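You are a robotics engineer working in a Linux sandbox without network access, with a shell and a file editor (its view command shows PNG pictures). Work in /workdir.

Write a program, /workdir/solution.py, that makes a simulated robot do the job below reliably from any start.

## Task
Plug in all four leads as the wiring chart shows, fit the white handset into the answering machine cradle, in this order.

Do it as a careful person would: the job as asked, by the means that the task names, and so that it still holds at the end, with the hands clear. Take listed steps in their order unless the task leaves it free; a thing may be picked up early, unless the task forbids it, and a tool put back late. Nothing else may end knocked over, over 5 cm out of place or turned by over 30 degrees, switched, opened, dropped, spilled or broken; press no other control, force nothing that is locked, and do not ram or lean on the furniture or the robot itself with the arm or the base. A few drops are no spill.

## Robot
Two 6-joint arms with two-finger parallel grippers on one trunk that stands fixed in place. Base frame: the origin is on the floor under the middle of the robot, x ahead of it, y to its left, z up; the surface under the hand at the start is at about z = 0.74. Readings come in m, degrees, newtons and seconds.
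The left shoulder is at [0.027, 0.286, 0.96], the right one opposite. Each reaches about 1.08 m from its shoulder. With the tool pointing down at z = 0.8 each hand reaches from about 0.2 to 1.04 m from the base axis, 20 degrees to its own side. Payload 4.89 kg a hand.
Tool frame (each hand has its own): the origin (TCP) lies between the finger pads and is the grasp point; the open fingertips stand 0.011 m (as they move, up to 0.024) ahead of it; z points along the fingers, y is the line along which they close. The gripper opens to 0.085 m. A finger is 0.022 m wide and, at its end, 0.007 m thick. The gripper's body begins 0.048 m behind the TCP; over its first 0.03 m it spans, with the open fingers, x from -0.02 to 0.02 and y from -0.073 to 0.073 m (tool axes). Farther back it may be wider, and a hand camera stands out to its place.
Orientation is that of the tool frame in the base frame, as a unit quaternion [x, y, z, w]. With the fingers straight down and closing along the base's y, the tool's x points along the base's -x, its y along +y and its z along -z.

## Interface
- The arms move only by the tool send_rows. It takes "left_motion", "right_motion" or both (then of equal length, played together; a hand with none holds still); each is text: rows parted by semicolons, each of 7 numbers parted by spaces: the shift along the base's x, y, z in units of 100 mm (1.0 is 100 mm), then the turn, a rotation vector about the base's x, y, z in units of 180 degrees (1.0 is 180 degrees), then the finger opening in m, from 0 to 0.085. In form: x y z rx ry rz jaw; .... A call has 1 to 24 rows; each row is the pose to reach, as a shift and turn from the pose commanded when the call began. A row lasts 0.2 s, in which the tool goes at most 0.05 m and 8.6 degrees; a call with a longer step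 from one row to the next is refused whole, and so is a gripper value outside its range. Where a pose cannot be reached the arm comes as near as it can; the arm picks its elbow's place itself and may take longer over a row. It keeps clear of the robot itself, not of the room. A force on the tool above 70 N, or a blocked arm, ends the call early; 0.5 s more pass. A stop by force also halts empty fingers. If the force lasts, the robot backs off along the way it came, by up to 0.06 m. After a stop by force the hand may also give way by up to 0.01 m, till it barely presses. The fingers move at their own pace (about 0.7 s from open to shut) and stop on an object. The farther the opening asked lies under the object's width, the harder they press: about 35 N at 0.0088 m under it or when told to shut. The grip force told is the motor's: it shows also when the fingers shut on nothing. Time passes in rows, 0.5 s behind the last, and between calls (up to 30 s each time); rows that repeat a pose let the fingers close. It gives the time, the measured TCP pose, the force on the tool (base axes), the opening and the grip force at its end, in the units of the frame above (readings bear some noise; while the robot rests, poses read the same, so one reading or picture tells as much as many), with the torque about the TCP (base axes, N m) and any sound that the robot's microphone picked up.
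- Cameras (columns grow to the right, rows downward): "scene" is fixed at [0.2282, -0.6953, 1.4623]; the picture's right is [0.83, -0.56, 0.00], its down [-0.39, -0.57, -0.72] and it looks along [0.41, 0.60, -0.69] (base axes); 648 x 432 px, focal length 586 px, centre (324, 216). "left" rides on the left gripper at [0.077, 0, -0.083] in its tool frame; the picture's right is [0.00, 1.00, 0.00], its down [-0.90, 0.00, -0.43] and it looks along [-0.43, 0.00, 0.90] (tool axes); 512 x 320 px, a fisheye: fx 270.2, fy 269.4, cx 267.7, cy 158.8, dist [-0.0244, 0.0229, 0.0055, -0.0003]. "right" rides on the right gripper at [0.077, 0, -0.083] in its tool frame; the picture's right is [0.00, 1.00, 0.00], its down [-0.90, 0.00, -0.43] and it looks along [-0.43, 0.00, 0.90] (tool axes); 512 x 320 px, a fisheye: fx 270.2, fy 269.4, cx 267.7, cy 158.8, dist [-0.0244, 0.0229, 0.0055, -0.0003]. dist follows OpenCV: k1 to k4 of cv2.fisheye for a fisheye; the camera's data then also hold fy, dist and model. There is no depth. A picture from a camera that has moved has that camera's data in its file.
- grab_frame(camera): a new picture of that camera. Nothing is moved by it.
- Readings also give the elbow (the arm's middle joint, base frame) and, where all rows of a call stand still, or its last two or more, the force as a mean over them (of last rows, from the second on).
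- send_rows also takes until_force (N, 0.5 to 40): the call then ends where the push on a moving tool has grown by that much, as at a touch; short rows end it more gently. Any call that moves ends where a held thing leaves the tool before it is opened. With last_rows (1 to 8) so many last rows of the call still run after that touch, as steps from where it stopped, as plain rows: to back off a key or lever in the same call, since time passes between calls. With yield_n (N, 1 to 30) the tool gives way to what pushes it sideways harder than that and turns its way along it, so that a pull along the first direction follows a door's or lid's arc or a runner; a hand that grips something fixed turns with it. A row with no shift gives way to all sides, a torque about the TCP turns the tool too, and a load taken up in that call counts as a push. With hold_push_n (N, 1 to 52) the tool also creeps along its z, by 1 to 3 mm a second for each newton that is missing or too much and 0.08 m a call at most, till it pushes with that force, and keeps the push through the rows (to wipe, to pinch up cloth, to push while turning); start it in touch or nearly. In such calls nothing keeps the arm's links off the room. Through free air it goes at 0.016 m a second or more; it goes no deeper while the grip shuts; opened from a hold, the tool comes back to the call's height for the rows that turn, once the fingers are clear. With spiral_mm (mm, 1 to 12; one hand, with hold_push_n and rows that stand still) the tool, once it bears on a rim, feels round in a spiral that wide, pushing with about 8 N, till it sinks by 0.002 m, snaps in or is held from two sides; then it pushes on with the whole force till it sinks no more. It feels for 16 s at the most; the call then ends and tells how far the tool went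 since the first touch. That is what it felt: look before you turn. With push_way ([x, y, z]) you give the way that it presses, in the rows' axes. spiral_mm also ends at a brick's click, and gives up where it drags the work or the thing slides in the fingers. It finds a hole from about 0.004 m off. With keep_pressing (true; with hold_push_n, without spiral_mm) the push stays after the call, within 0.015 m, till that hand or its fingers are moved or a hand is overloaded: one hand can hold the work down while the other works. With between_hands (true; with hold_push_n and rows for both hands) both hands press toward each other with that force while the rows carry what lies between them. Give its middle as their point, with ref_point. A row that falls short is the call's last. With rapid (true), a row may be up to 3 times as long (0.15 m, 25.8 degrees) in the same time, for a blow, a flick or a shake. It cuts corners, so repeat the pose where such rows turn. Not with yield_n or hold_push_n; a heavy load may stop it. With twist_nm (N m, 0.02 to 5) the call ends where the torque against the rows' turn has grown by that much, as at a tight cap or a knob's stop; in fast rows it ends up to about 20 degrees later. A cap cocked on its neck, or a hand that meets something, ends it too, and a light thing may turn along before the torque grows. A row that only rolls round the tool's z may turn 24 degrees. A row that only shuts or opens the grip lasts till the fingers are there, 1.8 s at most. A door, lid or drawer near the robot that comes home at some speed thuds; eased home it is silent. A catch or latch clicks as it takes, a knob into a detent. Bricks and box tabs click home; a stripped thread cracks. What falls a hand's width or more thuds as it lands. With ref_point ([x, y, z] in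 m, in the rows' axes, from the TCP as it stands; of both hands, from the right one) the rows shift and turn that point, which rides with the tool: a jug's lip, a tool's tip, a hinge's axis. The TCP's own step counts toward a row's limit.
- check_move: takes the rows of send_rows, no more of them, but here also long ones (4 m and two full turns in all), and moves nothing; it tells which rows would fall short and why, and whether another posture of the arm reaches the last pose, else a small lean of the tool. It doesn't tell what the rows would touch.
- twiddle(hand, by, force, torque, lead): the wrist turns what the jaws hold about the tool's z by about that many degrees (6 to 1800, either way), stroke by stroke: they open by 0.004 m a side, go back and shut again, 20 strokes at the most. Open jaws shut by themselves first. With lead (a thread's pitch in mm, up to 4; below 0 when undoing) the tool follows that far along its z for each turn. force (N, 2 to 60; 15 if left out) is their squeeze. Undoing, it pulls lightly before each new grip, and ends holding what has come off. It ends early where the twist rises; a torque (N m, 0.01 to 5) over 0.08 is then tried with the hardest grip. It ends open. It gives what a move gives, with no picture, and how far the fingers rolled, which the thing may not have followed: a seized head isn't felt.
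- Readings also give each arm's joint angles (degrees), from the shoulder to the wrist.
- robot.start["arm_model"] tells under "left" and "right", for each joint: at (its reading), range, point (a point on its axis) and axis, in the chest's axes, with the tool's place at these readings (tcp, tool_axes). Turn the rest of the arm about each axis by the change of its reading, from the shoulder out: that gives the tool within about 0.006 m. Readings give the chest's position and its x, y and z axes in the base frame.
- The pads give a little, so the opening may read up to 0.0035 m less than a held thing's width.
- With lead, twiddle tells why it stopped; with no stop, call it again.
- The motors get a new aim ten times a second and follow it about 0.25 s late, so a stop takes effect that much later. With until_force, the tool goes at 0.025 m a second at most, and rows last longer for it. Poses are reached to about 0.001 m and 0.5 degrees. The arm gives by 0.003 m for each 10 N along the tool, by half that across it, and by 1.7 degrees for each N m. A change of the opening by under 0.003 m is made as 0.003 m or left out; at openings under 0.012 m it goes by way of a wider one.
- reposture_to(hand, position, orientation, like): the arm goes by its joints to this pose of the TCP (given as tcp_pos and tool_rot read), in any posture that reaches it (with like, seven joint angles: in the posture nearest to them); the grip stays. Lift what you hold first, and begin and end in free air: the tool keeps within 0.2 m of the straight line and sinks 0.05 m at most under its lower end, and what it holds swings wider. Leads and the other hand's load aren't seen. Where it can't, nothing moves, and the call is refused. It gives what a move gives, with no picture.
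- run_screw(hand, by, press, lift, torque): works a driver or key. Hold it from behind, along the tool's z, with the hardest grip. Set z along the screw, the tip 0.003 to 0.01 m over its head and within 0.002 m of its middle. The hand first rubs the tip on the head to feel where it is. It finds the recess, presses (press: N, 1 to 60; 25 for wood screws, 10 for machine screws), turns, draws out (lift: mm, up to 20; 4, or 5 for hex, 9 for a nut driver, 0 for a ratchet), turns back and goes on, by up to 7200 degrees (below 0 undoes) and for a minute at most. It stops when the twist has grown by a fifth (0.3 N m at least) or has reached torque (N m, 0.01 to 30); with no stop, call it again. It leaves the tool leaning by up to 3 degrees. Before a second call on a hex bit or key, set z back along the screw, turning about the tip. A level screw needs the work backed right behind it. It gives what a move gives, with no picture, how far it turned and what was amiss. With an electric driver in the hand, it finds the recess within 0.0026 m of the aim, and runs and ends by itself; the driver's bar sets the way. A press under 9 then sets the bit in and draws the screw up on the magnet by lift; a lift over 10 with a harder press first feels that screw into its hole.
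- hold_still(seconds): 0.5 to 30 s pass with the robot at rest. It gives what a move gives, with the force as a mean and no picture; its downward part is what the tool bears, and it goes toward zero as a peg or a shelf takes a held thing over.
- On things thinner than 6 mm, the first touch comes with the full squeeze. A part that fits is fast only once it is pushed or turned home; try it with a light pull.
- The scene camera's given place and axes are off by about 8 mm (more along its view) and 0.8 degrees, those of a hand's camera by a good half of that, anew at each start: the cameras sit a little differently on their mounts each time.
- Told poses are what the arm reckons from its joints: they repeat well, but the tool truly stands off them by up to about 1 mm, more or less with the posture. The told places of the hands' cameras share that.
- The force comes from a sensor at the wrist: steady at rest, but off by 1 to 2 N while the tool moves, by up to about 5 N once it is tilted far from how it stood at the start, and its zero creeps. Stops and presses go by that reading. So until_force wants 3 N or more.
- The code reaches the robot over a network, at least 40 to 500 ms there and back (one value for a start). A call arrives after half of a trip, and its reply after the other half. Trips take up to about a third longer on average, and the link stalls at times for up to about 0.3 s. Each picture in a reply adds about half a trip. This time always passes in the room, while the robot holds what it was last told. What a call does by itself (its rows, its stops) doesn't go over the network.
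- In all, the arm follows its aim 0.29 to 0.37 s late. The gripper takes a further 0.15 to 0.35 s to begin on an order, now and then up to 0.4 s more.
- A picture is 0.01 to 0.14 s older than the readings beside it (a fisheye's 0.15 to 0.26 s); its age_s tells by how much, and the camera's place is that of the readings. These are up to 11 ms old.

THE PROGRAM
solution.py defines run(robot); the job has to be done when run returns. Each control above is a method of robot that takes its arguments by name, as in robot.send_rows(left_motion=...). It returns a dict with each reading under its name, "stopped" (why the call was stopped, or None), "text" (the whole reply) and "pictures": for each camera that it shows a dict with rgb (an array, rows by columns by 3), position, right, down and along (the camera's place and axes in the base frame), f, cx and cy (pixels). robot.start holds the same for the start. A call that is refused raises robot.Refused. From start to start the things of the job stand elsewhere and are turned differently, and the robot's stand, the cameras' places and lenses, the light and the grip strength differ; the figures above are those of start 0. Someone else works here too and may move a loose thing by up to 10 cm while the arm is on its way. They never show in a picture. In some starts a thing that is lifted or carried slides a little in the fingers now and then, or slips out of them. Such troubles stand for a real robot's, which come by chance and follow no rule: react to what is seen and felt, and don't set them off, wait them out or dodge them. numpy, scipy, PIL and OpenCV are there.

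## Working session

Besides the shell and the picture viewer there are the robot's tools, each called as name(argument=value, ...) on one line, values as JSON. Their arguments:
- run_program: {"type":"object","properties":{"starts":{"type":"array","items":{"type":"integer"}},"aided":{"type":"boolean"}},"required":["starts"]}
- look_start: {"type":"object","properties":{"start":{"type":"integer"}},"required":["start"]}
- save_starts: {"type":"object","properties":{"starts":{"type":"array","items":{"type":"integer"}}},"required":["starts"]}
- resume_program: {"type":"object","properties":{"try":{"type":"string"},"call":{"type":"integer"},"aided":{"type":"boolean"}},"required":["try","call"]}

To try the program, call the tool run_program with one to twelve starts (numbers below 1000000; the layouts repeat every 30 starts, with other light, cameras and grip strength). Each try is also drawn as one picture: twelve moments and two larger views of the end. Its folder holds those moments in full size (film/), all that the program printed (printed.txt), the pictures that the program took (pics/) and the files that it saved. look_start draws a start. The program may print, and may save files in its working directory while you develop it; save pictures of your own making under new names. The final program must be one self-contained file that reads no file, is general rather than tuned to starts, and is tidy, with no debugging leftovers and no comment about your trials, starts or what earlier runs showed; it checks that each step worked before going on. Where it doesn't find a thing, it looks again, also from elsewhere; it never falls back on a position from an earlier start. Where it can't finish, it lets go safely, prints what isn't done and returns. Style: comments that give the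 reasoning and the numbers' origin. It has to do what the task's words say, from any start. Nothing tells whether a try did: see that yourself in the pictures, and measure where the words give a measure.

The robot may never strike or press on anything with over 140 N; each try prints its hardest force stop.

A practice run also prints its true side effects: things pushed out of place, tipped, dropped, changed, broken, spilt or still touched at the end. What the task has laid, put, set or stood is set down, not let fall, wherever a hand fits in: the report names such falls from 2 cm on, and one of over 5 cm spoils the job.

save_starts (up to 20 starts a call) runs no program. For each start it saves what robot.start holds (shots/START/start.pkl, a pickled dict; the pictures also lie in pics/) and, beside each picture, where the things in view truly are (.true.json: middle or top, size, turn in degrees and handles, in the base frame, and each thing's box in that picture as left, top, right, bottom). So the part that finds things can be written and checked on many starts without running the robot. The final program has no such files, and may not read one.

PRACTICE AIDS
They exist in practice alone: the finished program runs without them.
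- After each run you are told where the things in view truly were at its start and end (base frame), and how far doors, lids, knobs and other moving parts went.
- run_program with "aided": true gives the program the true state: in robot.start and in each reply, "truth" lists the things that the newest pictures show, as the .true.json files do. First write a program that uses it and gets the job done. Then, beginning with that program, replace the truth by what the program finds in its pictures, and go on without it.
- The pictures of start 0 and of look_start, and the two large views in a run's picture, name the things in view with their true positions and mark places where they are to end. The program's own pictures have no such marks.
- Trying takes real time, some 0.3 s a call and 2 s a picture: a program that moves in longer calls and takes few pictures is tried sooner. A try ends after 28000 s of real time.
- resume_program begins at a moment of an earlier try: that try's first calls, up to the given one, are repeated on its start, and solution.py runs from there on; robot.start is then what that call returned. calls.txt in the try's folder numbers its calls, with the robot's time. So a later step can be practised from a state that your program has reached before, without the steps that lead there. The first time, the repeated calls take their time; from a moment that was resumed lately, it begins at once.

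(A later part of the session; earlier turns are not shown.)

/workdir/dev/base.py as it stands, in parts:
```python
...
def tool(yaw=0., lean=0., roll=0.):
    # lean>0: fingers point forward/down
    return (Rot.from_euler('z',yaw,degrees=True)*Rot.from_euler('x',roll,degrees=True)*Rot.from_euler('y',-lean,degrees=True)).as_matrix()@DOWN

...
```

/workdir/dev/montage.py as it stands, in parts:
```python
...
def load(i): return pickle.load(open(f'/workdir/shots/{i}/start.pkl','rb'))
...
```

```bash
cd /workdir; ls -R runs/003_start0 | head -80; cut -c1-400 runs/003_start0/printed.txt | head -70; cat runs/003_start0/calls.txt | cut -c1-200 | head -10; ls
```

```text
runs/003_start0:
calls.txt
film
film.png
log.pkl
pics
printed.txt
solution.py

runs/003_start0/film:
00_0s.png
01_5s.png
02_5s.png
03_10s.png
04_14s.png
05_19s.png
06_19s.png
07_25s.png
08_32s.png
09_39s.png
10_39s.png
11_42s.png

runs/003_start0/pics:
000_left.json
000_left.png
000_right.json
000_right.png
000_scene.json
000_scene.png
002_right.json
002_right.png
005_left.json
005_left.png
008_left.json
008_left.png
010_left.json
010_left.png
013_left.json
013_left.png
014_scene.json
014_scene.png
016_left.json
016_left.png
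019_left.json
019_left.png
021_left.json
021_left.png
024_left.json
024_left.png
026_left.json
026_left.png
030_left.json
030_left.png
032_left.json
032_left.png
035_left.json
035_left.png
right move err [-0.2  0.4 -0.2] 0.28 stop None F [0.5, 0.0, -0.1] gap 0.0852 0.0 clock 1.7 pics [] real 1.1
clock: 1.7
left_tcp_pos: [0.5352, 0.167, 1.05]
left_tool_rot: [0.0, 1.0, 0.0, -0.001]
left_ft_force: [-0.1, -0.3, 0.1]
left_ft_torque: [0.02, 0.0, 0.0]
left_finger_gap: 0.0852
left_grip_force: 0.1
left_joint angles: [13.6, 5.4, 0.0, 98.0, 103.3, 90.0, 13.7]
left_elbow: [0.0979, 0.4041, 1.3831]
right_tcp_pos: [0.5998, -0.3996, 1.0998]
right_tool_rot: [0.001, 1.0, 0.002, 0.001]
right_ft_force: [0.5, 0.0, -0.1]
right_ft_torque: [-0.01, 0.09, 0.01]
right_finger_gap: 0.0852
right_grip_force: 0.0
right_joint angles: [-12.3, 4.5, 0.0, 91.7, 96.2, 89.8, -12.2]
right_elbow: [0.094, -0.4201, 1.3839]
right joints allow a turn about the tool's z of: [180.0, -160.0]
chest position: [-0.0001, 0.0, 0.9601]
chest axes: [[1.0, -0.0001, 0.0], [0.0001, 1.0, 0.0001], [0.0, -0.0001, 1.0]]
dict_keys(['stopped', 'text', 'clock', 'left_tcp_pos', 'left_tool_rot', 'left_ft_force', 'left_ft_torque', 'left_finger_gap', 'left_grip_force', 'left_joint angles', 'left_elbow', 'right_tcp_pos', 'right_tool_rot', 'right_ft_force', 'right_ft_torque', 'right_finger_gap', 'right_grip_force', 'right_joint angles', 'right_elbow', "right joints allow a turn about the tool's z of", 'chest position', 'c
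grab right  0.8
taken
dict_keys(['stopped', 'text', 'taken', 'truth', 'pictures'])
{'stopped': None, 'text': 'every row is in reach', 'every row is in reach': '', 'truth': [{'name': 'grey lead', 'centre': [0.512, 0.328, 0.742], 'corners': [[0.479, 0.385, 0.741], [0.455, 0.348, 0.74], [0.553, 0.249, 0.746], [0.598, 0.306, 0.746]], 'top_z': 0.746}, {'name': 'grey plug', 'centre': [0.616, 0.291, 0.746], 'size': [0.015, 0.012, 0.05], 'yaw': -128.0, 'tilt': 90, 'foot_top_z': [0.74, 0
left move err [0.  0.1 0. ] 0.26 stop None F [0.6, -0.2, 0.0] gap 0.0852 0.2 clock 4.7 pics [] real 1.4
grab left  0.7
left move err [ 0.   0.3 -0.4] 0.28 stop None F [0.0, 0.0, 0.1] gap 0.0852 0.0 clock 7.3 pics [] real 1.3
grab left  0.7
left move err [-0.1  0.3  0.5] 0.34 stop None F [0.1, -0.5, -0.1] gap 0.0852 0.0 clock 10.0 pics [] real 1.4
grab left  0.7
left move err [ 0.3  0.1 -0.2] 0.48 stop None F [-0.9, 0.5, 0.2] gap 0.0852 0.1 clock 12.7 pics [] real 1.4
grab left  0.8
grab scene  0.6
left move err [-0.3  0.   0.3] 0.18 stop None F [-0.6, -0.3, -0.1] gap 0.0852 0.1 clock 15.9 pics [] real 1.4
grab left  0.8
left move err [ 0.1 -0.4  0. ] 0.13 stop None F [-0.8, 0.5, -0.4] gap 0.0852 0.1 clock 19.4 pics [] real 1.8
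grab left  0.8
left move err [-0.6  0.  -0.5] 0.26 stop None F [-0.5, 0.1, -0.1] gap 0.0852 0.1 clock 21.9 pics [] real 1.4
grab left  0.8
left move err [ 0.4  0.  -0.1] 0.23 stop None F [-0.5, -0.1, -0.1] gap 0.0852 0.0 clock 24.6 pics [] real 1.5
grab left  0.9
left move err [-9.4  0.4  0.2] 2.3 stop None F [-0.1, -0.1, 0.3] gap 0.0852 0.0 clock 27.6 pics [] real 1.7
grab left  0.8
left move err [-0.4  0.2  0. ] 0.25 stop None F [0.2, -0.1, -0.4] gap 0.0852 0.0 clock 31.5 pics [] real 2.4
left move err [ 0.  -0.7 -0.2] 0.33 stop None F [0.5, 0.0, 0.3] gap 0.0852 0.0 clock 33.6 pics [] real 1.5
grab left  0.8
left move err [-0.1  1.   0.1] 0.18 stop None F [0.5, 0.0, 0.3] gap 0.0 26.1 clock 36.2 pics [] real 1.5
grab left  0.8
left move err [ 0.3 -0.6 -0.1] 0.18 stop None F [0.2, 0.2, -0.1] gap 0.03 0.0 clock 38.7 pics [] real 1.4
grab left  0.8
left move err [-0.1  0.   0.3] 0.36 stop None F [0.2, -0.4, -0.5] gap 0.03 0.1 clock 41.6 pics [] real 1.7
1 1.7 s send_rows
2 2.0 s grab_frame
3 2.5 s check_move
4 4.7 s send_rows
5 5.1 s grab_frame
6 7.3 s send_rows
7 7.6 s grab_frame
8 10.0 s send_rows
9 10.3 s grab_frame
10 12.7 s send_rows
dev
pics
runs
shots
solution.py
start0
view
```

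```bash
cd /workdir; cat > dev/mont.py <<'EOF'
import sys, cv2, numpy as np, os
def mont(files,out,cols=2,scale=1.0,crop=None):
    ims=[]
    for f in files:
        im=cv2.imread(f) if isinstance(f,str) else f
        if crop: im=im[crop[1]:crop[3],crop[0]:crop[2]]
        im=cv2.resize(im,None,fx=scale,fy=scale,interpolation=cv2.INTER_CUBIC)
        if isinstance(f,str): cv2.putText(im,os.path.basename(f),(3,14),0,.5,(0,0,255),1)
        ims.append(im)
    H=max(i.shape[0] for i in ims); W=max(i.shape[1] for i in ims)
    ims=[np.pad(i,((0,H-i.shape[0]),(0,W-i.shape[1]),(0,0))) for i in ims]
    while len(ims)%cols: ims.append(np.zeros_like(ims[0]))
    cv2.imwrite(out,np.vstack([np.hstack(ims[k:k+cols]) for k in range(0,len(ims),cols)]))
if __name__=='__main__':
    mont(sys.argv[4:],sys.argv[1],int(sys.argv[2]),float(sys.argv[3]))
EOF
P=runs/003_start0/pics; python3 dev/mont.py view/a.png 2 1.5 $P/00[58]_left.png $P/01[0369]_left.png; python3 dev/mont.py view/b.png 2 1.5 $P/02[146]_left.png $P/03[025]_left.png
```

```text
(no output)
```

View /workdir/view/a.png

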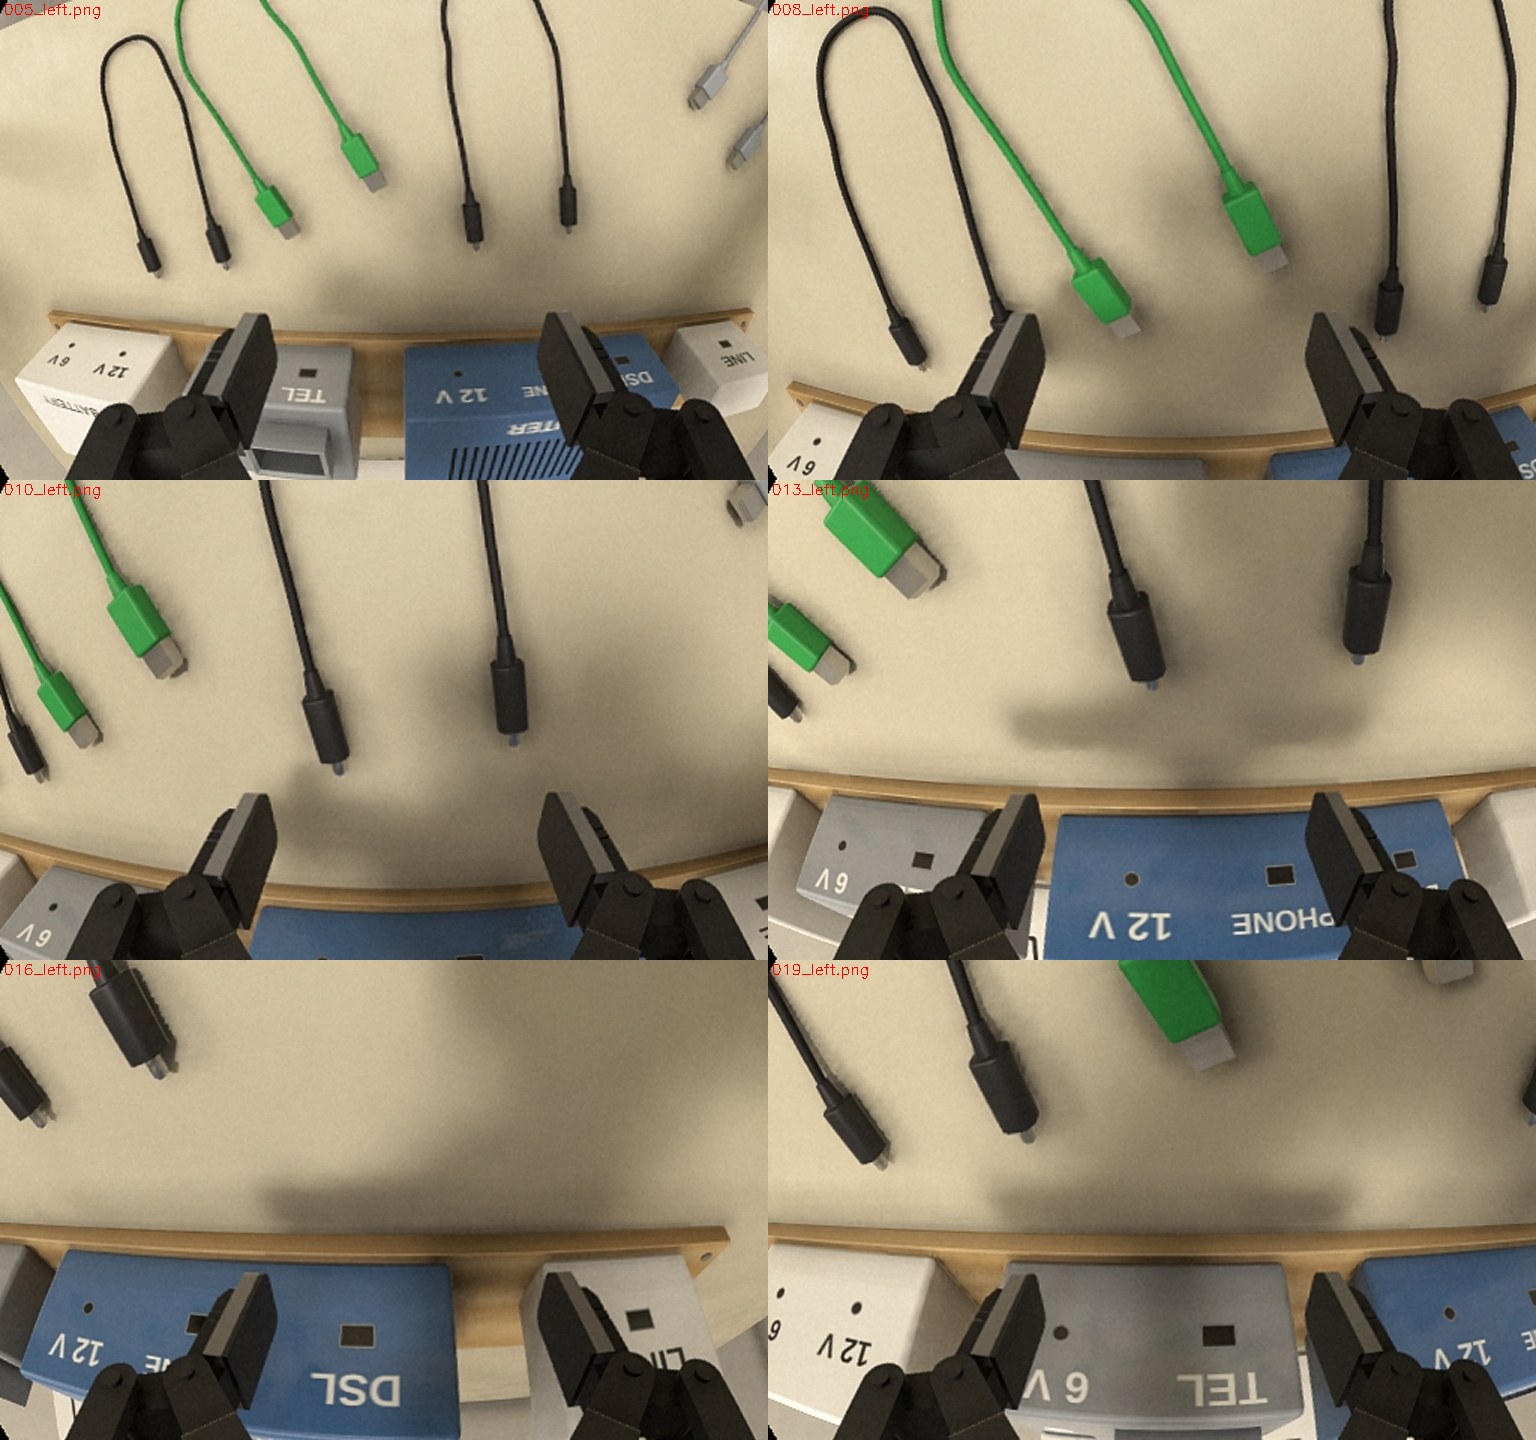

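View /workdir/view/b.png

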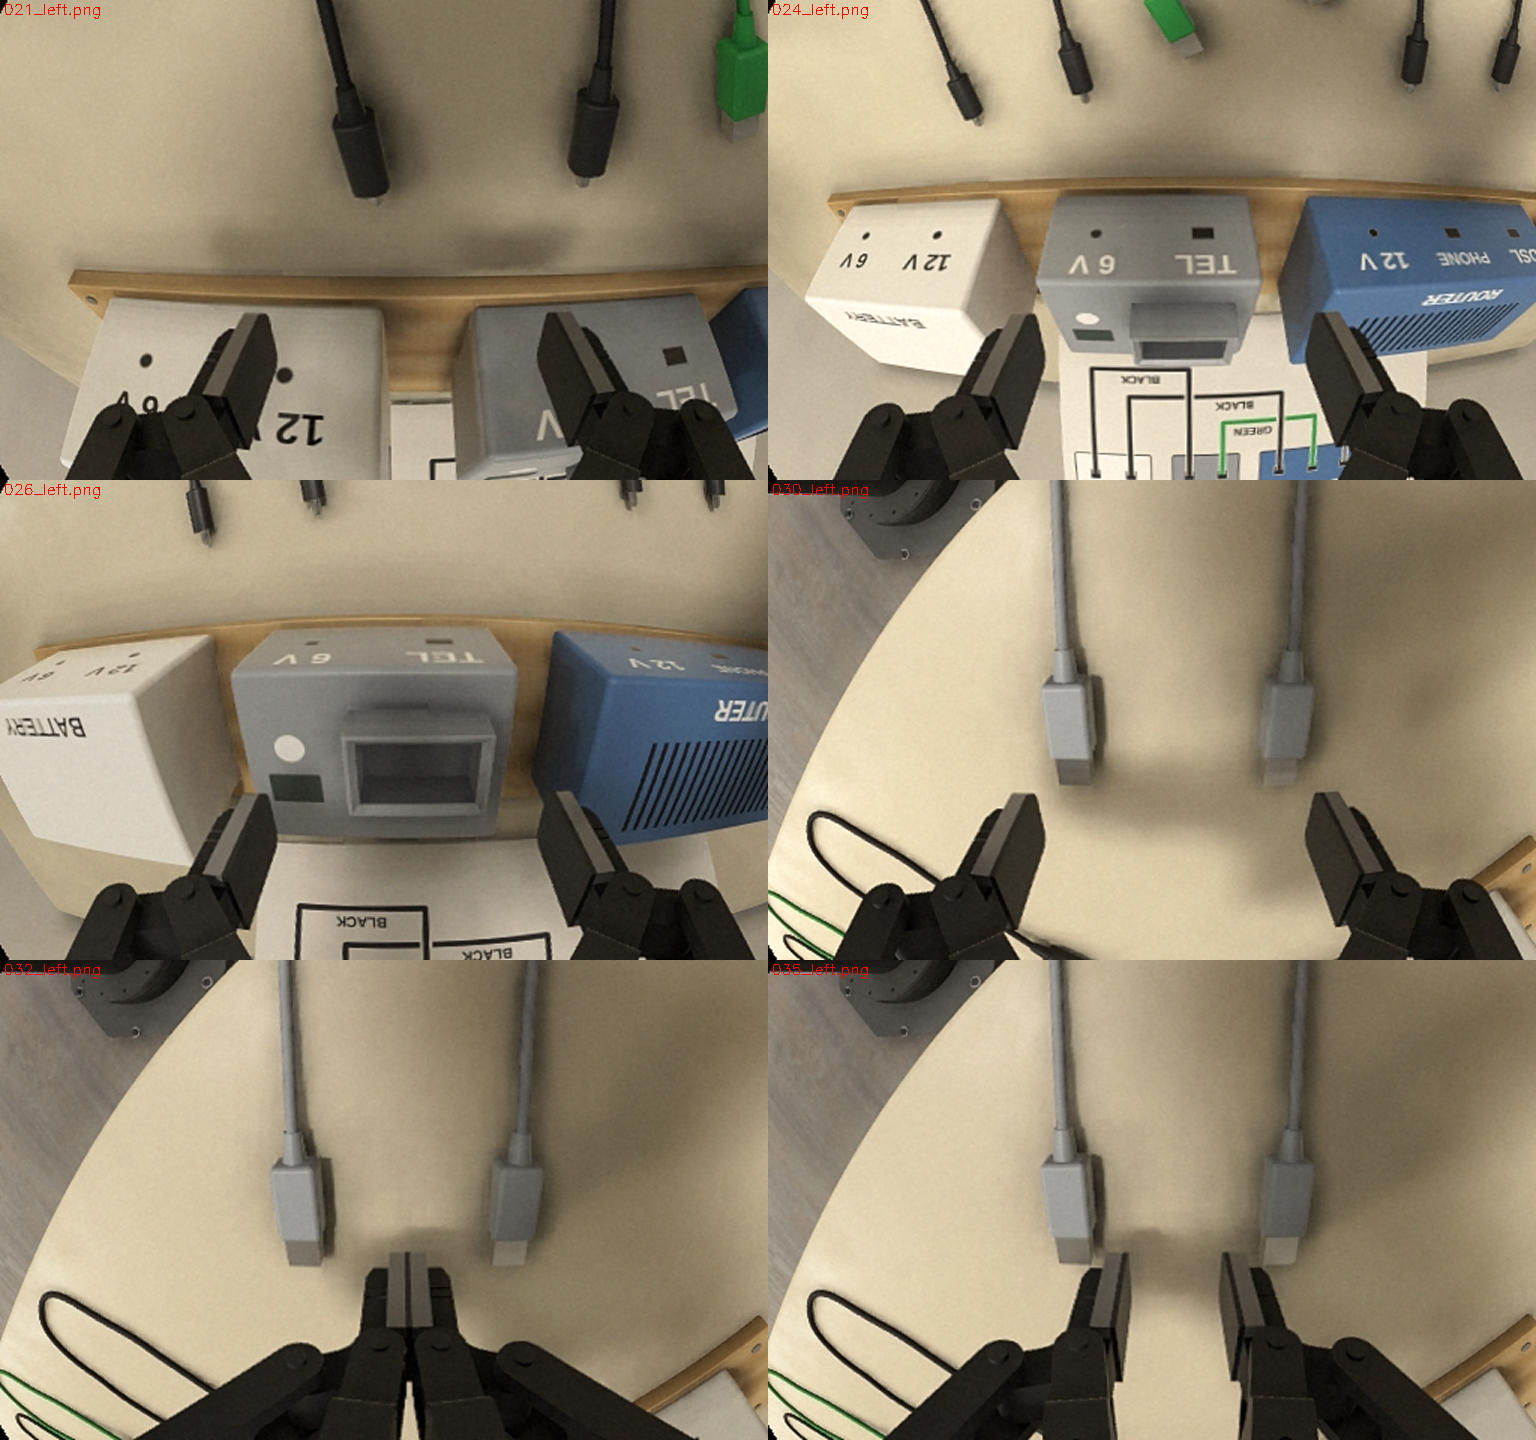

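```bash
cd /workdir; cat > dev/chk.py <<'EOF'
import pickle, numpy as np
from scipy.spatial.transform import Rotation as Rot
np.set_printoptions(precision=4,suppress=True,linewidth=200)
for i in range(0,30,3):
    d=pickle.load(open(f'shots/{i}/start.pkl','rb'))
    for h in ('left','right'):
        p=d['pictures'][h]; R=Rot.from_quat(d[h+'_tool_rot']).as_matrix(); t=np.array(d[h+'_tcp_pos'])
        print(i,h,R.T@(p['position']-t),R.T@p['along'],R.T@p['right'],p['f'],p['fy'],p['cx'],p['cy'],p['dist'],p['rgb'].shape)
    print('   scene',d['pictures']['scene']['position'],d['pictures']['scene']['f'])
EOF
python3 dev/chk.py
```

```text
0 left [ 0.0773 -0.0001 -0.0831] [-0.4321 -0.0028  0.9018] [-0.0002  1.      0.003 ] 270.2 269.4 267.7 158.8 [-0.0244  0.0229  0.0055 -0.0003] (320, 512, 3)
0 right [ 0.0776 -0.0003 -0.0829] [-0.4316 -0.0013  0.902 ] [-0.0005  1.      0.0012] 270.2 269.4 267.7 158.8 [-0.0244  0.0229  0.0055 -0.0003] (320, 512, 3)
   scene [ 0.2282 -0.6953  1.4623] 586.3
3 left [ 0.0764 -0.0002 -0.0834] [-0.4309 -0.001   0.9025] [-0.0004  1.      0.0008] 270.2 269.4 267.7 158.8 [-0.0244  0.0229  0.0055 -0.0003] (320, 512, 3)
3 right [ 0.0762 -0.0005 -0.0828] [-0.4313 -0.0001  0.9022] [-0.0006  1.     -0.0002] 270.2 269.4 267.7 158.8 [-0.0244  0.0229  0.0055 -0.0003] (320, 512, 3)
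   scene [0.1906 0.1419 1.7485] 500.9
6 left [ 0.0768  0.0001 -0.0832] [-0.4293  0.0005  0.9032] [-0.0004  1.     -0.0007] 270.2 269.4 267.7 158.8 [-0.0244  0.0229  0.0055 -0.0003] (320, 512, 3)
6 right [ 0.0762  0.0004 -0.0826] [-0.4279  0.0004  0.9038] [ 0.0001  1.     -0.0004] 270.2 269.4 267.7 158.8 [-0.0244  0.0229  0.0055 -0.0003] (320, 512, 3)
   scene [ 0.3542 -0.0717  1.8816] 536.3
9 left [ 0.0769  0.0002 -0.0831] [-0.4305  0.      0.9026] [-0.0003  1.     -0.0001] 270.2 269.4 267.7 158.8 [-0.0244  0.0229  0.0055 -0.0003] (320, 512, 3)
9 right [ 0.0761  0.0009 -0.0829] [-0.4295  0.0002  0.9031] [-0.0014  1.     -0.0009] 270.2 269.4 267.7 158.8 [-0.0244  0.0229  0.0055 -0.0003] (320, 512, 3)
   scene [0.2401 0.7465 1.2843] 534.8
12 left [ 0.0768  0.0004 -0.083 ] [-0.4286  0.0002  0.9035] [ 0.      1.     -0.0001] 270.2 269.4 267.7 158.8 [-0.0244  0.0229  0.0055 -0.0003] (320, 512, 3)
12 right [ 0.0767  0.0008 -0.083 ] [-0.429   0.0012  0.9033] [ 0.0013  1.     -0.0007] 270.2 269.4 267.7 158.8 [-0.0244  0.0229  0.0055 -0.0003] (320, 512, 3)
   scene [ 0.2271 -0.0076  1.8107] 480.2
15 left [ 0.0769  0.0003 -0.0832] [-0.4307  0.001   0.9025] [-0.0005  1.     -0.0013] 270.2 269.4 267.7 158.8 [-0.0244  0.0229  0.0055 -0.0003] (320, 512, 3)
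15 right [ 0.0766  0.0006 -0.0828] [-0.4306  0.0011  0.9026] [ 0.      1.     -0.0013] 270.2 269.4 267.7 158.8 [-0.0244  0.0229  0.0055 -0.0003] (320, 512, 3)
   scene [0.4238 0.0784 1.8903] 535.7
18 left [ 0.0766  0.     -0.0836] [-0.4285 -0.0003  0.9036] [-0.0006  1.      0.    ] 270.2 269.4 267.7 158.8 [-0.0244  0.0229  0.0055 -0.0003] (320, 512, 3)
18 right [ 0.0762 -0.0008 -0.0831] [-0.4298 -0.0003  0.903 ] [-0.0018  1.     -0.0005] 270.2 269.4 267.7 158.8 [-0.0244  0.0229  0.0055 -0.0003] (320, 512, 3)
   scene [0.4374 0.7004 1.4228] 467.6
21 left [ 0.0774  0.0001 -0.0832] [-0.43    0.0002  0.9028] [-0.0001  1.     -0.0002] 270.2 269.4 267.7 158.8 [-0.0244  0.0229  0.0055 -0.0003] (320, 512, 3)
21 right [ 0.0781  0.     -0.0829] [-0.4307  0.0005  0.9025] [ 0.0002  1.     -0.0004] 270.2 269.4 267.7 158.8 [-0.0244  0.0229  0.0055 -0.0003] (320, 512, 3)
   scene [0.393  0.7872 1.3598] 481.2
24 left [ 0.0771  0.0003 -0.0832] [-0.4299 -0.0008  0.9029] [0.0001 1.     0.0009] 270.2 269.4 267.7 158.8 [-0.0244  0.0229  0.0055 -0.0003] (320, 512, 3)
24 right [ 0.0779  0.0006 -0.083 ] [-0.4303  0.0005  0.9028] [ 0.001   1.     -0.0001] 270.2 269.4 267.7 158.8 [-0.0244  0.0229  0.0055 -0.0003] (320, 512, 3)
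   scene [0.5971 0.0516 1.8031] 507.3
27 left [ 0.0771 -0.     -0.0834] [-0.4283 -0.0028  0.9036] [-0.0007  1.      0.0029] 270.2 269.4 267.7 158.8 [-0.0244  0.0229  0.0055 -0.0003] (320, 512, 3)
27 right [ 0.078  -0.0007 -0.0831] [-0.4286 -0.0015  0.9035] [0.     1.     0.0017] 270.2 269.4 267.7 158.8 [-0.0244  0.0229  0.0055 -0.0003] (320, 512, 3)
   scene [ 0.4461 -0.3463  1.7869] 485.0
```

View /workdir/runs/003_start0/film.png

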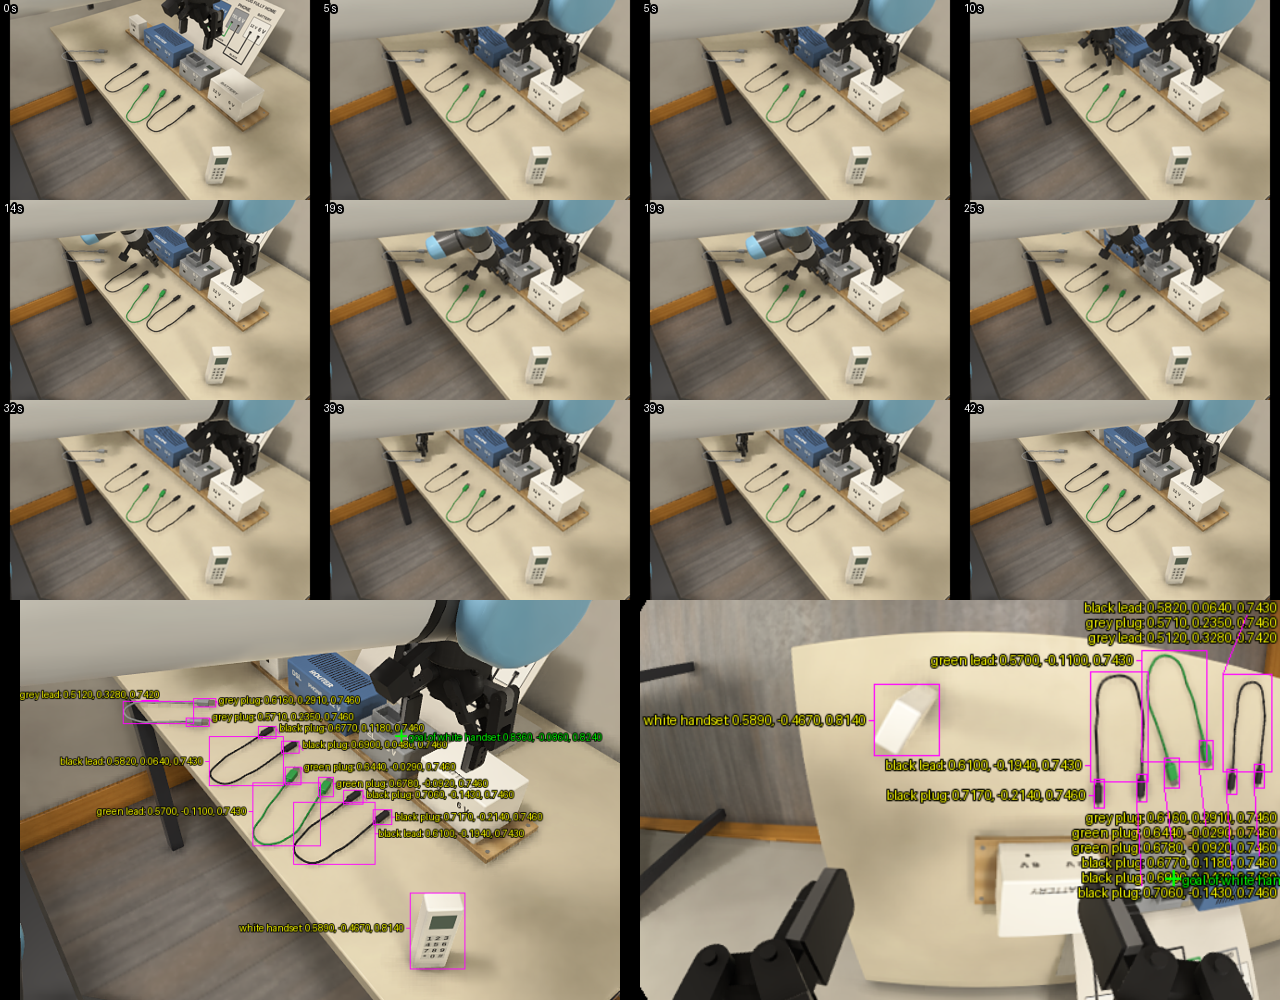

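```bash
cd /workdir; cat > dev/kin.py <<'EOF'
import pickle, numpy as np, sys
sys.path.insert(0,'/workdir/dev')
from base import *
np.set_printoptions(precision=3,suppress=True,linewidth=200)
class Arm:
    def __init__(s,start,h):
        m=start['arm_model'][h]; use=[0,1,3,4,5,6]
        s.at=np.radians(m['at'])[use]; s.rng=np.radians(m['range'])[use]
        c=np.array(start['chest position'])
        s.pt=np.array(m['point'])[use]+c; s.ax=np.array(m['axis'])[use]; s.ax/=np.linalg.norm(s.ax,axis=1)[:,None]
        s.p=np.array(m['tcp'])+c; s.R=Rot.from_matrix(np.array(m['tool_axes']).T).as_matrix()
    def fk(s,q):
        R=np.eye(3); t=np.zeros(3); P=[];A=[]
        for k in range(6):
            P.append(R@s.pt[k]+t); A.append(R@s.ax[k])
            r=Rot.from_rotvec(s.ax[k]*(q[k]-s.at[k])).as_matrix()
            t=t+R@(s.pt[k]-r@s.pt[k]); R=R@r
        return R@s.p+t,R@s.R,np.array(P),np.array(A)
    def ik(s,p,R,q=None):
        q=s.at.copy() if q is None else q.copy()
        for it in range(60):
            pp,RR,P,A=s.fk(q)
            e=np.r_[p-pp,.3*Rot.from_matrix(R@RR.T).as_rotvec()]
            if np.linalg.norm(e)<1e-4: return q
            J=np.vstack([np.cross(A,pp-P).T,.3*A.T])
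            dq=np.linalg.solve(J.T@J+1e-4*np.eye(6),J.T@e)
            q=np.clip(q+dq*min(1,.3/np.abs(dq).max()),s.rng[:,0],s.rng[:,1])
        return None
if __name__=='__main__':
    d=pickle.load(open('/workdir/shots/0/start.pkl','rb'))
    for h in ('left','right'):
        a=Arm(d,h)
        for z,lean in ((.80,0),(.80,15),(.80,20),(.80,25),(.92,0),(.92,20),(.95,30),(.95,45)):
            out=[]
            for y in np.arange(-.4,.51,.1):
                q=None;best=0
                for x in np.arange(.6,1.2,.01):
                    q=a.ik(np.array([x,y,z]),tool(0,lean),q)
                    if q is None or np.degrees(q[2])<15: break
                    best=x
                out.append(best)
            print(h,z,lean,np.array(out))
    print(np.arange(-.4,.51,.1))
    a=Arm(d,'left'); print(np.degrees(a.ik(np.array([.82,-.09,.9]),tool(0,0))))
EOF
python3 dev/kin.py; python3 - <<'EOF'
import pickle
L=pickle.load(open('/workdir/runs/003_start0/log.pkl','rb'))
for tag,cam,r,st in L: print(cam,st['left_tcp_pos'],st['left_joint angles'],st['stopped'])
print(L[-5][3]['text'])
EOF
```

```text
left 0.8 0 [0.   0.62 0.73 0.81 0.87 0.91 0.94 0.96 0.97 0.97]
left 0.8 15 [0.   0.68 0.79 0.87 0.93 0.97 1.01 1.02 1.03 1.03]
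left 0.8 20 [0.   0.7  0.81 0.89 0.95 0.99 1.02 1.04 1.05 1.05]
left 0.8 25 [0.   0.72 0.83 0.91 0.97 1.01 1.04 1.06 1.07 1.06]
left 0.92 0 [0.   0.   0.7  0.78 0.84 0.89 0.92 0.94 0.95 0.95]
left 0.92 20 [0.   0.68 0.79 0.87 0.93 0.98 1.01 1.03 1.04 1.03]
left 0.95 30 [0.   0.71 0.82 0.9  0.96 1.01 1.04 1.06 1.07 1.07]
left 0.95 45 [0.6  0.76 0.87 0.95 1.01 1.05 1.08 1.1  1.11 1.11]
right 0.8 0 [0.97 0.96 0.94 0.91 0.87 0.81 0.73 0.62 0.   0.  ]
right 0.8 15 [1.03 1.02 1.01 0.98 0.93 0.87 0.79 0.68 0.   0.  ]
right 0.8 20 [1.05 1.04 1.02 0.99 0.95 0.89 0.81 0.7  0.   0.  ]
right 0.8 25 [1.07 1.06 1.04 1.01 0.97 0.91 0.83 0.72 0.   0.  ]
right 0.92 0 [0.95 0.94 0.92 0.89 0.84 0.78 0.7  0.   0.   0.  ]
right 0.92 20 [1.04 1.03 1.01 0.98 0.93 0.87 0.79 0.68 0.   0.  ]
right 0.95 30 [1.07 1.06 1.04 1.01 0.96 0.9  0.82 0.71 0.   0.  ]
right 0.95 45 [1.11 1.1  1.08 1.05 1.01 0.95 0.87 0.76 0.6  0.  ]
[-0.4 -0.3 -0.2 -0.1 -0.   0.1  0.2  0.3  0.4  0.5]
right [0.5352, 0.167, 1.05] [13.6, 5.4, 0.0, 98.0, 103.3, 90.0, 13.7] None
left [0.66, 0.0001, 0.92] [24.5, 36.7, 0.0, 74.0, 110.5, 90.1, 24.5] None
left [0.66, -0.0597, 0.8096] [28.6, 47.8, 0.0, 71.9, 120.0, 90.0, 28.6] None
left [0.6999, 0.0803, 0.8005] [17.3, 43.3, 0.0, 82.1, 125.6, 89.9, 17.3] None
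left [0.7203, 0.0601, 0.7998] [21.2, 43.7, 0.0, 93.4, 160.2, 98.8, 19.4] None
scene [0.7203, 0.0601, 0.7998] [21.2, 43.7, 0.0, 93.4, 160.2, 98.8, 19.4] None
left [0.7497, 0.2, 0.8003] [8.2, 40.5, 0.0, 100.7, 166.1, 93.3, 7.5] None
left [0.7501, -0.0904, 0.8] [31.1, 55.3, 0.0, 68.9, 146.1, 102.6, 28.6] None
left [0.7494, -0.2, 0.7995] [37.5, 65.8, 0.0, 46.6, 132.5, 105.0, 35.0] None
left [0.7204, -0.09, 0.8999] [32.2, 45.2, 0.0, 71.6, 138.3, 102.9, 29.5] None
left [0.8206, -0.0896, 0.9002] [25.7, 76.6, 0.0, 1.7, 80.4, 90.9, 25.5] None
left [0.61, 0.2493, 0.7798] [3.9, 30.3, 0.0, 110.6, 140.7, 90.3, -34.2] None
left [0.6099, 0.251, 0.7801] [3.6, 30.2, 0.0, 111.1, 141.4, 90.0, -34.5] None
left [0.6103, 0.2494, 0.7799] [3.8, 30.2, 0.0, 111.0, 141.4, 90.0, -34.4] None
clock: 24.6
left_tcp_pos: [0.7204, -0.09, 0.8999]
left_tool_rot: [0.002, 0.976, 0.0, 0.216]
left_ft_force: [-0.5, -0.1, -0.1]
left_mean force: [-1.13, 0.48, -0.22]
left_ft_torque: [-0.02, -0.08, -0.01]
left_finger_gap: 0.0852
left_grip_force: 0.0
left_joint angles: [32.2, 45.2, 0.0, 71.6, 138.3, 102.9, 29.5]
left_elbow: [0.311, 0.254, 1.2601]
right_tcp_pos: [0.5997, -0.3997, 1.0999]
right_tool_rot: [0.001, 1.0, 0.0, 0.0]
right_ft_force: [0.1, -0.3, -0.1]
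right_mean force: [0.18, -0.33, -0.12]
right_ft_torque: [0.03, 0.0, 0.01]
right_finger_gap: 0.0852
right_grip_force: 0.0
right_joint angles: [-12.2, 4.5, 0.0, 91.6, 96.1, 89.9, -12.2]
right_elbow: [0.094, -0.4201, 1.3839]
left joints allow a turn about the tool's z of: [200.0, -140.0]
chest position: [-0.0001, 0.0001, 0.9601]
chest axes: [[1.0, 0.0, 0.0], [0.0, 1.0, 0.0], [0.0, 0.0, 1.0]]AttributeError: 'NoneType' object has no attribute 'degrees'

The above exception was the direct cause of the following exception:

Traceback (most recent call last):
  File "/workdir/dev/kin.py", line 44, in <module>
    a=Arm(d,'left'); print(np.degrees(a.ik(np.array([.82,-.09,.9]),tool(0,0))))
                           ~~~~~~~~~~^^^^^^^^^^^^^^^^^^^^^^^^^^^^^^^^^^^^^^^^^
TypeError: loop of ufunc does not support argument 0 of type NoneType which has no callable degrees method
```

```bash
cd /workdir; cat > dev/cam.py <<'EOF'
import numpy as np, cv2, pickle
from scipy.spatial.transform import Rotation as Rot
class View:
    def __init__(s,pic,fix=None):
        s.pic=pic; s.rgb=np.asarray(pic['rgb'])
        A=Rot.from_matrix(np.array([pic['right'],pic['down'],pic['along']],float).T).as_matrix()
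        s.c0=np.array(pic['position'],float); s.A0=A
        s.fx=pic['f']; s.fy=pic.get('fy',pic['f']); s.cx=pic['cx']; s.cy=pic['cy']
        s.k=np.array(pic['dist']) if pic.get('model')=='fisheye' else None
        s.set(np.zeros(6) if fix is None else fix)
    def set(s,fix):
        s.c=s.c0+s.A0@fix[:3]; s.A=s.A0@Rot.from_rotvec(fix[3:6]).as_matrix(); return s
    def px(s,P):
        q=(np.asarray(P)-s.c)@s.A
        if s.k is None: m=1/np.maximum(q[...,2],1e-6)
        else:
            r=np.maximum(np.hypot(q[...,0],q[...,1]),1e-9); t=np.arctan2(r,q[...,2]); u=t*t
            m=t*(1+u*(s.k[0]+u*(s.k[1]+u*(s.k[2]+u*s.k[3]))))/r
        return np.stack([s.fx*q[...,0]*m+s.cx,s.fy*q[...,1]*m+s.cy],-1)
    def ray(s,uv):
        uv=np.asarray(uv,float); x=(uv[...,0]-s.cx)/s.fx; y=(uv[...,1]-s.cy)/s.fy
        if s.k is None: d=np.stack([x,y,np.ones_like(x)],-1)
        else:
            r=np.maximum(np.hypot(x,y),1e-9); t=r.copy()
            for _ in range(12):
                u=t*t; t=r/(1+u*(s.k[0]+u*(s.k[1]+u*(s.k[2]+u*s.k[3]))))
            d=np.stack([x/r*np.sin(t),y/r*np.sin(t),np.cos(t)],-1)
        d=d@s.A.T
        return d/np.linalg.norm(d,axis=-1,keepdims=True)
    def hit(s,uv,axis,val):
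        d=s.ray(uv); return s.c+d*((val-s.c[axis])/d[...,axis])[...,None]
    def sample(s,P,img=None,interp=cv2.INTER_LINEAR):
        uv=s.px(P).astype(np.float32)
        return cv2.remap(s.rgb if img is None else img,uv[...,0],uv[...,1],interp)
def grid(o,u,v,nu,nv):
    return np.asarray(o,float)+np.arange(nu)[None,:,None]*np.asarray(u,float)+np.arange(nv)[:,None,None]*np.asarray(v,float)
EOF
python3 - <<'EOF'
import sys; sys.path.insert(0,'/workdir/dev')
from cam import *
L=pickle.load(open('/workdir/runs/003_start0/log.pkl','rb'))
ims=[]
for i in (1,4,6,7,8,9):
    v=View(L[i][2]['pictures']['left'])
    im=v.sample(grid([.80,.35,.85],[0,-.0005,0],[0,0,-.0005],1400,230))
    ims.append(im[:,:,::-1])
cv2.imwrite('/workdir/view/a.png',np.vstack(ims))
EOF
```

```text
(no output)
```

View /workdir/view/a.png

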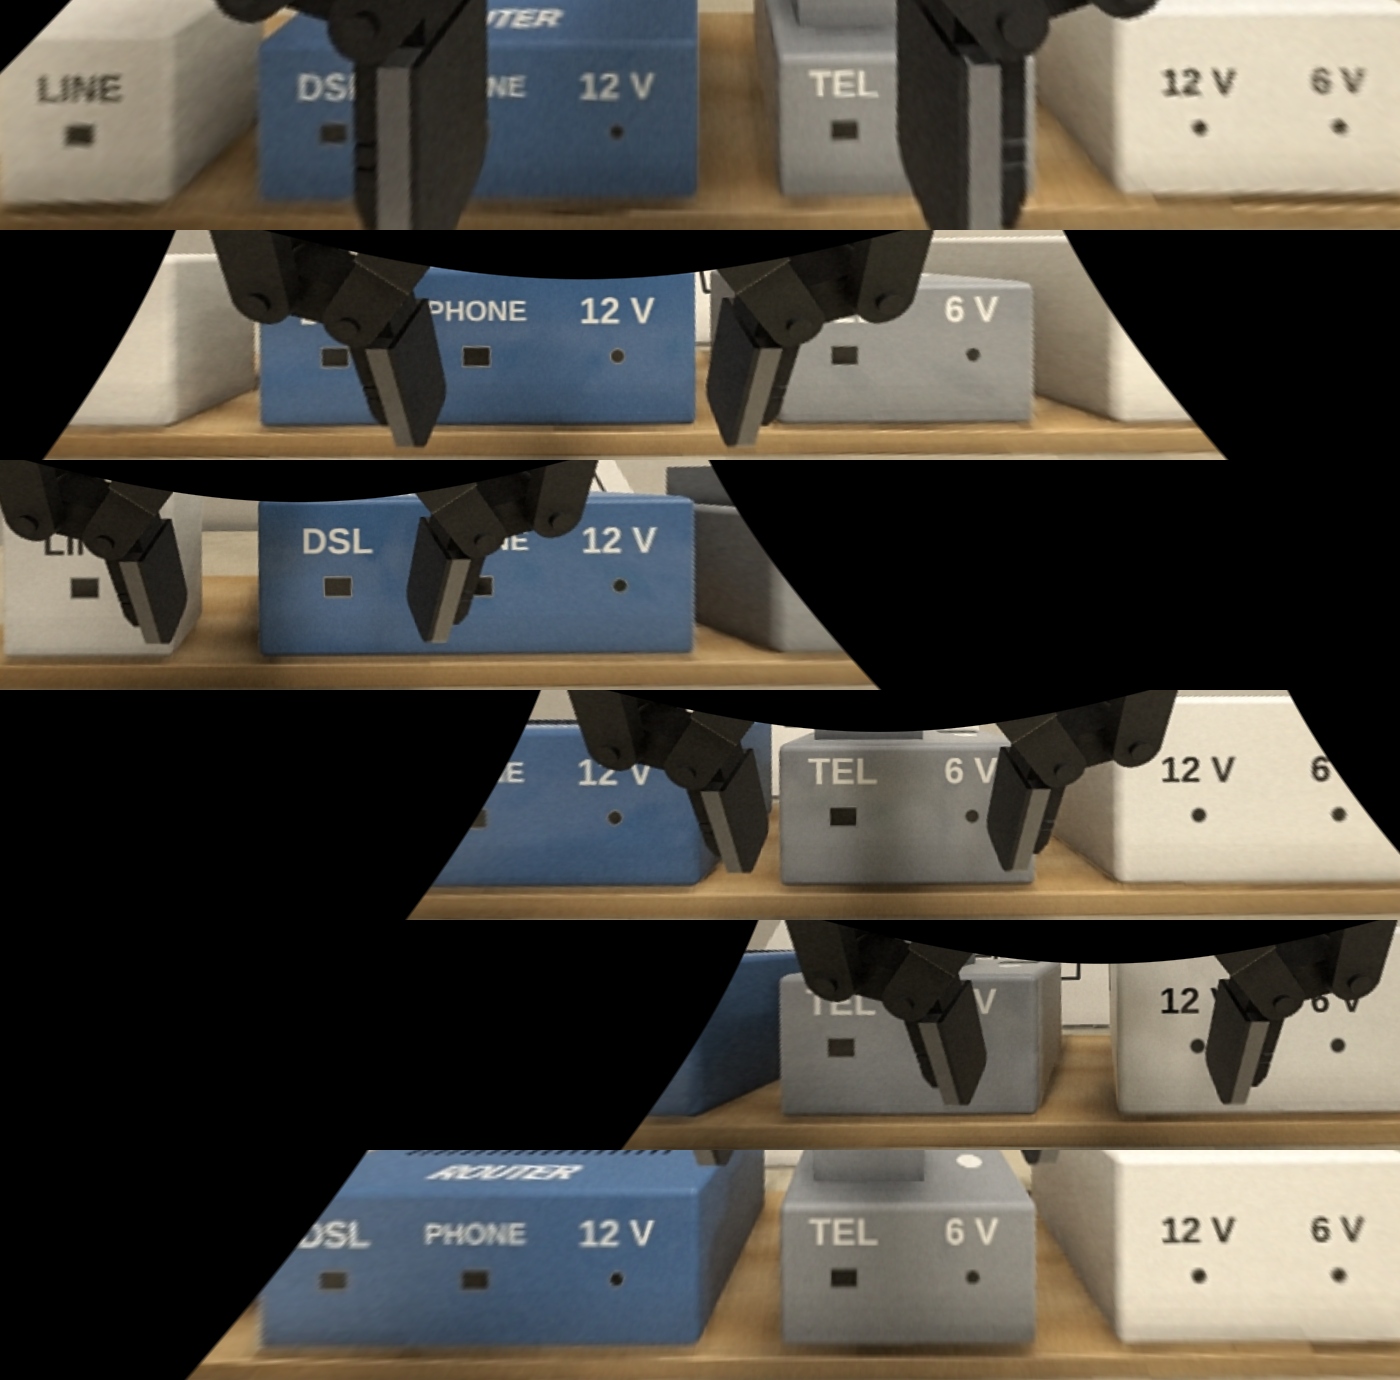

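```bash
cd /workdir; cat > dev/ba0.py <<'EOF'
import sys; sys.path.insert(0,'/workdir/dev')
from cam import *
from scipy.optimize import least_squares
np.set_printoptions(precision=2,suppress=True,linewidth=200)
L=pickle.load(open('/workdir/runs/003_start0/log.pkl','rb'))
Y=np.array([.3085,.182,.112,.0415,-.072,-.136,-.249,-.319]); rect=[1,1,1,0,1,0,0,0]
def find(v,P,isrect,res=.00025,rad=.004):
    w,h=(.013,.0092) if isrect else (.0066,.0066)
    m=.004; n=int((w/2+m)/res); k=int((h/2+m)/res); r=int(rad/res)
    G=grid(P+[0,(n+r)*res,(k+r)*res],[0,-res,0],[0,0,-res],2*(n+r)+1,2*(k+r)+1)
    uv=v.px(G)
    if uv.min()<0 or uv[...,0].max()>511 or uv[...,1].max()>319: return None
    im=v.sample(G,v.rgb.astype(np.float32).max(2),cv2.INTER_CUBIC)
    a,b=np.meshgrid(np.arange(-n,n+1)*res,np.arange(-k,k+1)*res)
    d=np.maximum(abs(a)-w/2,abs(b)-h/2) if isrect else np.hypot(a,b)-w/2
    T=np.tanh(d/.0007).astype(np.float32)
    C=cv2.matchTemplate(im,T,cv2.TM_CCOEFF_NORMED)
    j,i=np.unravel_index(C.argmax(),C.shape)
    if C.max()<.88 or min(i,j)==0 or max(i,j)==2*r: return None
    di=.5*(C[j,i-1]-C[j,i+1])/(C[j,i-1]-2*C[j,i]+C[j,i+1]); dj=.5*(C[j-1,i]-C[j+1,i])/(C[j-1,i]-2*C[j,i]+C[j+1,i])
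    return v.px(P+[0,-(i+di-r)*res,-(j+dj-r)*res]),C.max()
if __name__=='__main__':
    obs=[]
    for i,(tag,cam,r,st) in enumerate(L):
        if cam!='left': continue
        v=View(r['pictures'][cam])
        for k in range(8):
            f=find(v,np.array([.80,Y[k],.786]),rect[k])
            if f: obs.append((v,k,f[0],i,f[1]))
    def res(x):
        return np.concatenate([(v.set(x[:6]).px(np.array([x[6],x[8+k],x[7]]))-uv)/.3 for v,k,uv,i,c in obs]+[x[:3]/.004,x[3:6]/.008])
    s=least_squares(res,np.r_[np.zeros(6),.8,.786,Y],loss='soft_l1',x_scale=.001)
    print(s.x[:3]*1000,np.degrees(s.x[3:6]),s.x[6:]*1000)
    sd=np.sqrt(np.diag(np.linalg.inv(s.jac.T@s.jac)));print(sd*1000)
    for o,r in zip(obs,s.fun[:-6].reshape(-1,2)*.3): print(o[3],o[1],round(o[4],2),r)
EOF
python3 dev/ba0.py
```

```text
[-0.72 -1.21 -3.03] [0.12 0.08 0.25] [ 795.49  787.98  305.94  180.77  110.79   40.69  -72.31 -136.16 -248.96 -318.73]
[4.06 0.61 0.49 1.38 0.69 0.42 0.53 0.53 4.07 4.06 4.07 4.06 4.06 4.07 4.07 4.06]
1 0 0.97 [ 0.09 -0.03]
1 1 0.96 [-0.26  0.05]
1 3 0.98 [0.03 0.03]
1 4 0.99 [ 0.05 -0.07]
1 6 0.98 [ 0.32 -0.02]
1 7 0.97 [ 0.39 -0.04]
2 7 0.99 [0.09 0.09]
3 5 0.99 [-0.06  0.51]
4 2 0.97 [-0.05 -0.2 ]
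4 3 0.98 [-0.08 -0.15]
4 4 0.99 [-0.2  0. ]
4 5 0.99 [-0.02 -0.07]
6 0 0.98 [-0.01  0.31]
6 1 0.97 [0.08 0.27]
6 3 0.98 [0.06 0.25]
7 3 0.98 [-0.08 -0.05]
7 4 0.98 [ 0.07 -0.13]
7 5 0.97 [-0.04 -0.11]
7 6 0.99 [-0.03 -0.08]
8 4 0.99 [-0.02 -0.23]
8 7 0.99 [-0.03 -0.18]
9 1 0.97 [-0.01  0.07]
9 2 0.98 [0.08 0.1 ]
9 3 0.98 [0.1 0.1]
9 4 0.98 [-0.01  0.11]
9 5 0.99 [0.07 0.09]
9 6 0.99 [-0.03  0.06]
9 7 0.98 [-0.05  0.04]
10 6 0.94 [-0.08 -0.23]
10 7 0.89 [-0.17 -0.14]
```

```bash
cd /workdir; python3 - <<'EOF'
import sys; sys.path.insert(0,'/workdir/dev')
from cam import *
L=pickle.load(open('/workdir/runs/003_start0/log.pkl','rb'))
fix=np.r_[np.array([-0.72,-1.21,-3.03])/1000,np.radians([0.12,0.08,0.25])]
def crop(i,c,yaw,z):
    v=View(L[i][2]['pictures']['left'],fix)
    a=np.array([np.cos(np.radians(yaw+90)),np.sin(np.radians(yaw+90)),0]); b=np.array([a[1],-a[0],0]); r=.000125
    o=np.array([c[0],c[1],z])-a*r*320-b*r*120
    im=v.sample(grid(o,a*r,b*r,640,240),interp=cv2.INTER_CUBIC)[:,:,::-1].copy()
    im=(255*(im/255.)**.6).astype(np.uint8)
    for k in range(-8,9): cv2.line(im,(320+k*40,0),(320+k*40,16 if k%2==0 else 8),(0,0,255),1)
    for k in range(-3,4): cv2.line(im,(0,120+k*40),(10,120+k*40),(0,0,255),1)
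    cv2.putText(im,f'{i} z={z}',(20,230),0,.5,(0,0,255),1)
    return im
from mont import mont
mont([crop(2,(.644,-.029),-61,.752),crop(2,(.644,-.029),-61,.750),crop(3,(.644,-.029),-61,.752),crop(11,(.616,.291),-128,.752),crop(3,(.677,.118),-79,.7465),crop(3,(.69,.048),-80,.7465),crop(6,(.677,.118),-79,.7465),crop(7,(.706,-.143),-82,.7465),crop(8,(.717,-.214),-82,.7465),crop(10,(.706,-.143),-82,.7465)],'view/a.png',2)
EOF
```

```text
(no output)
```

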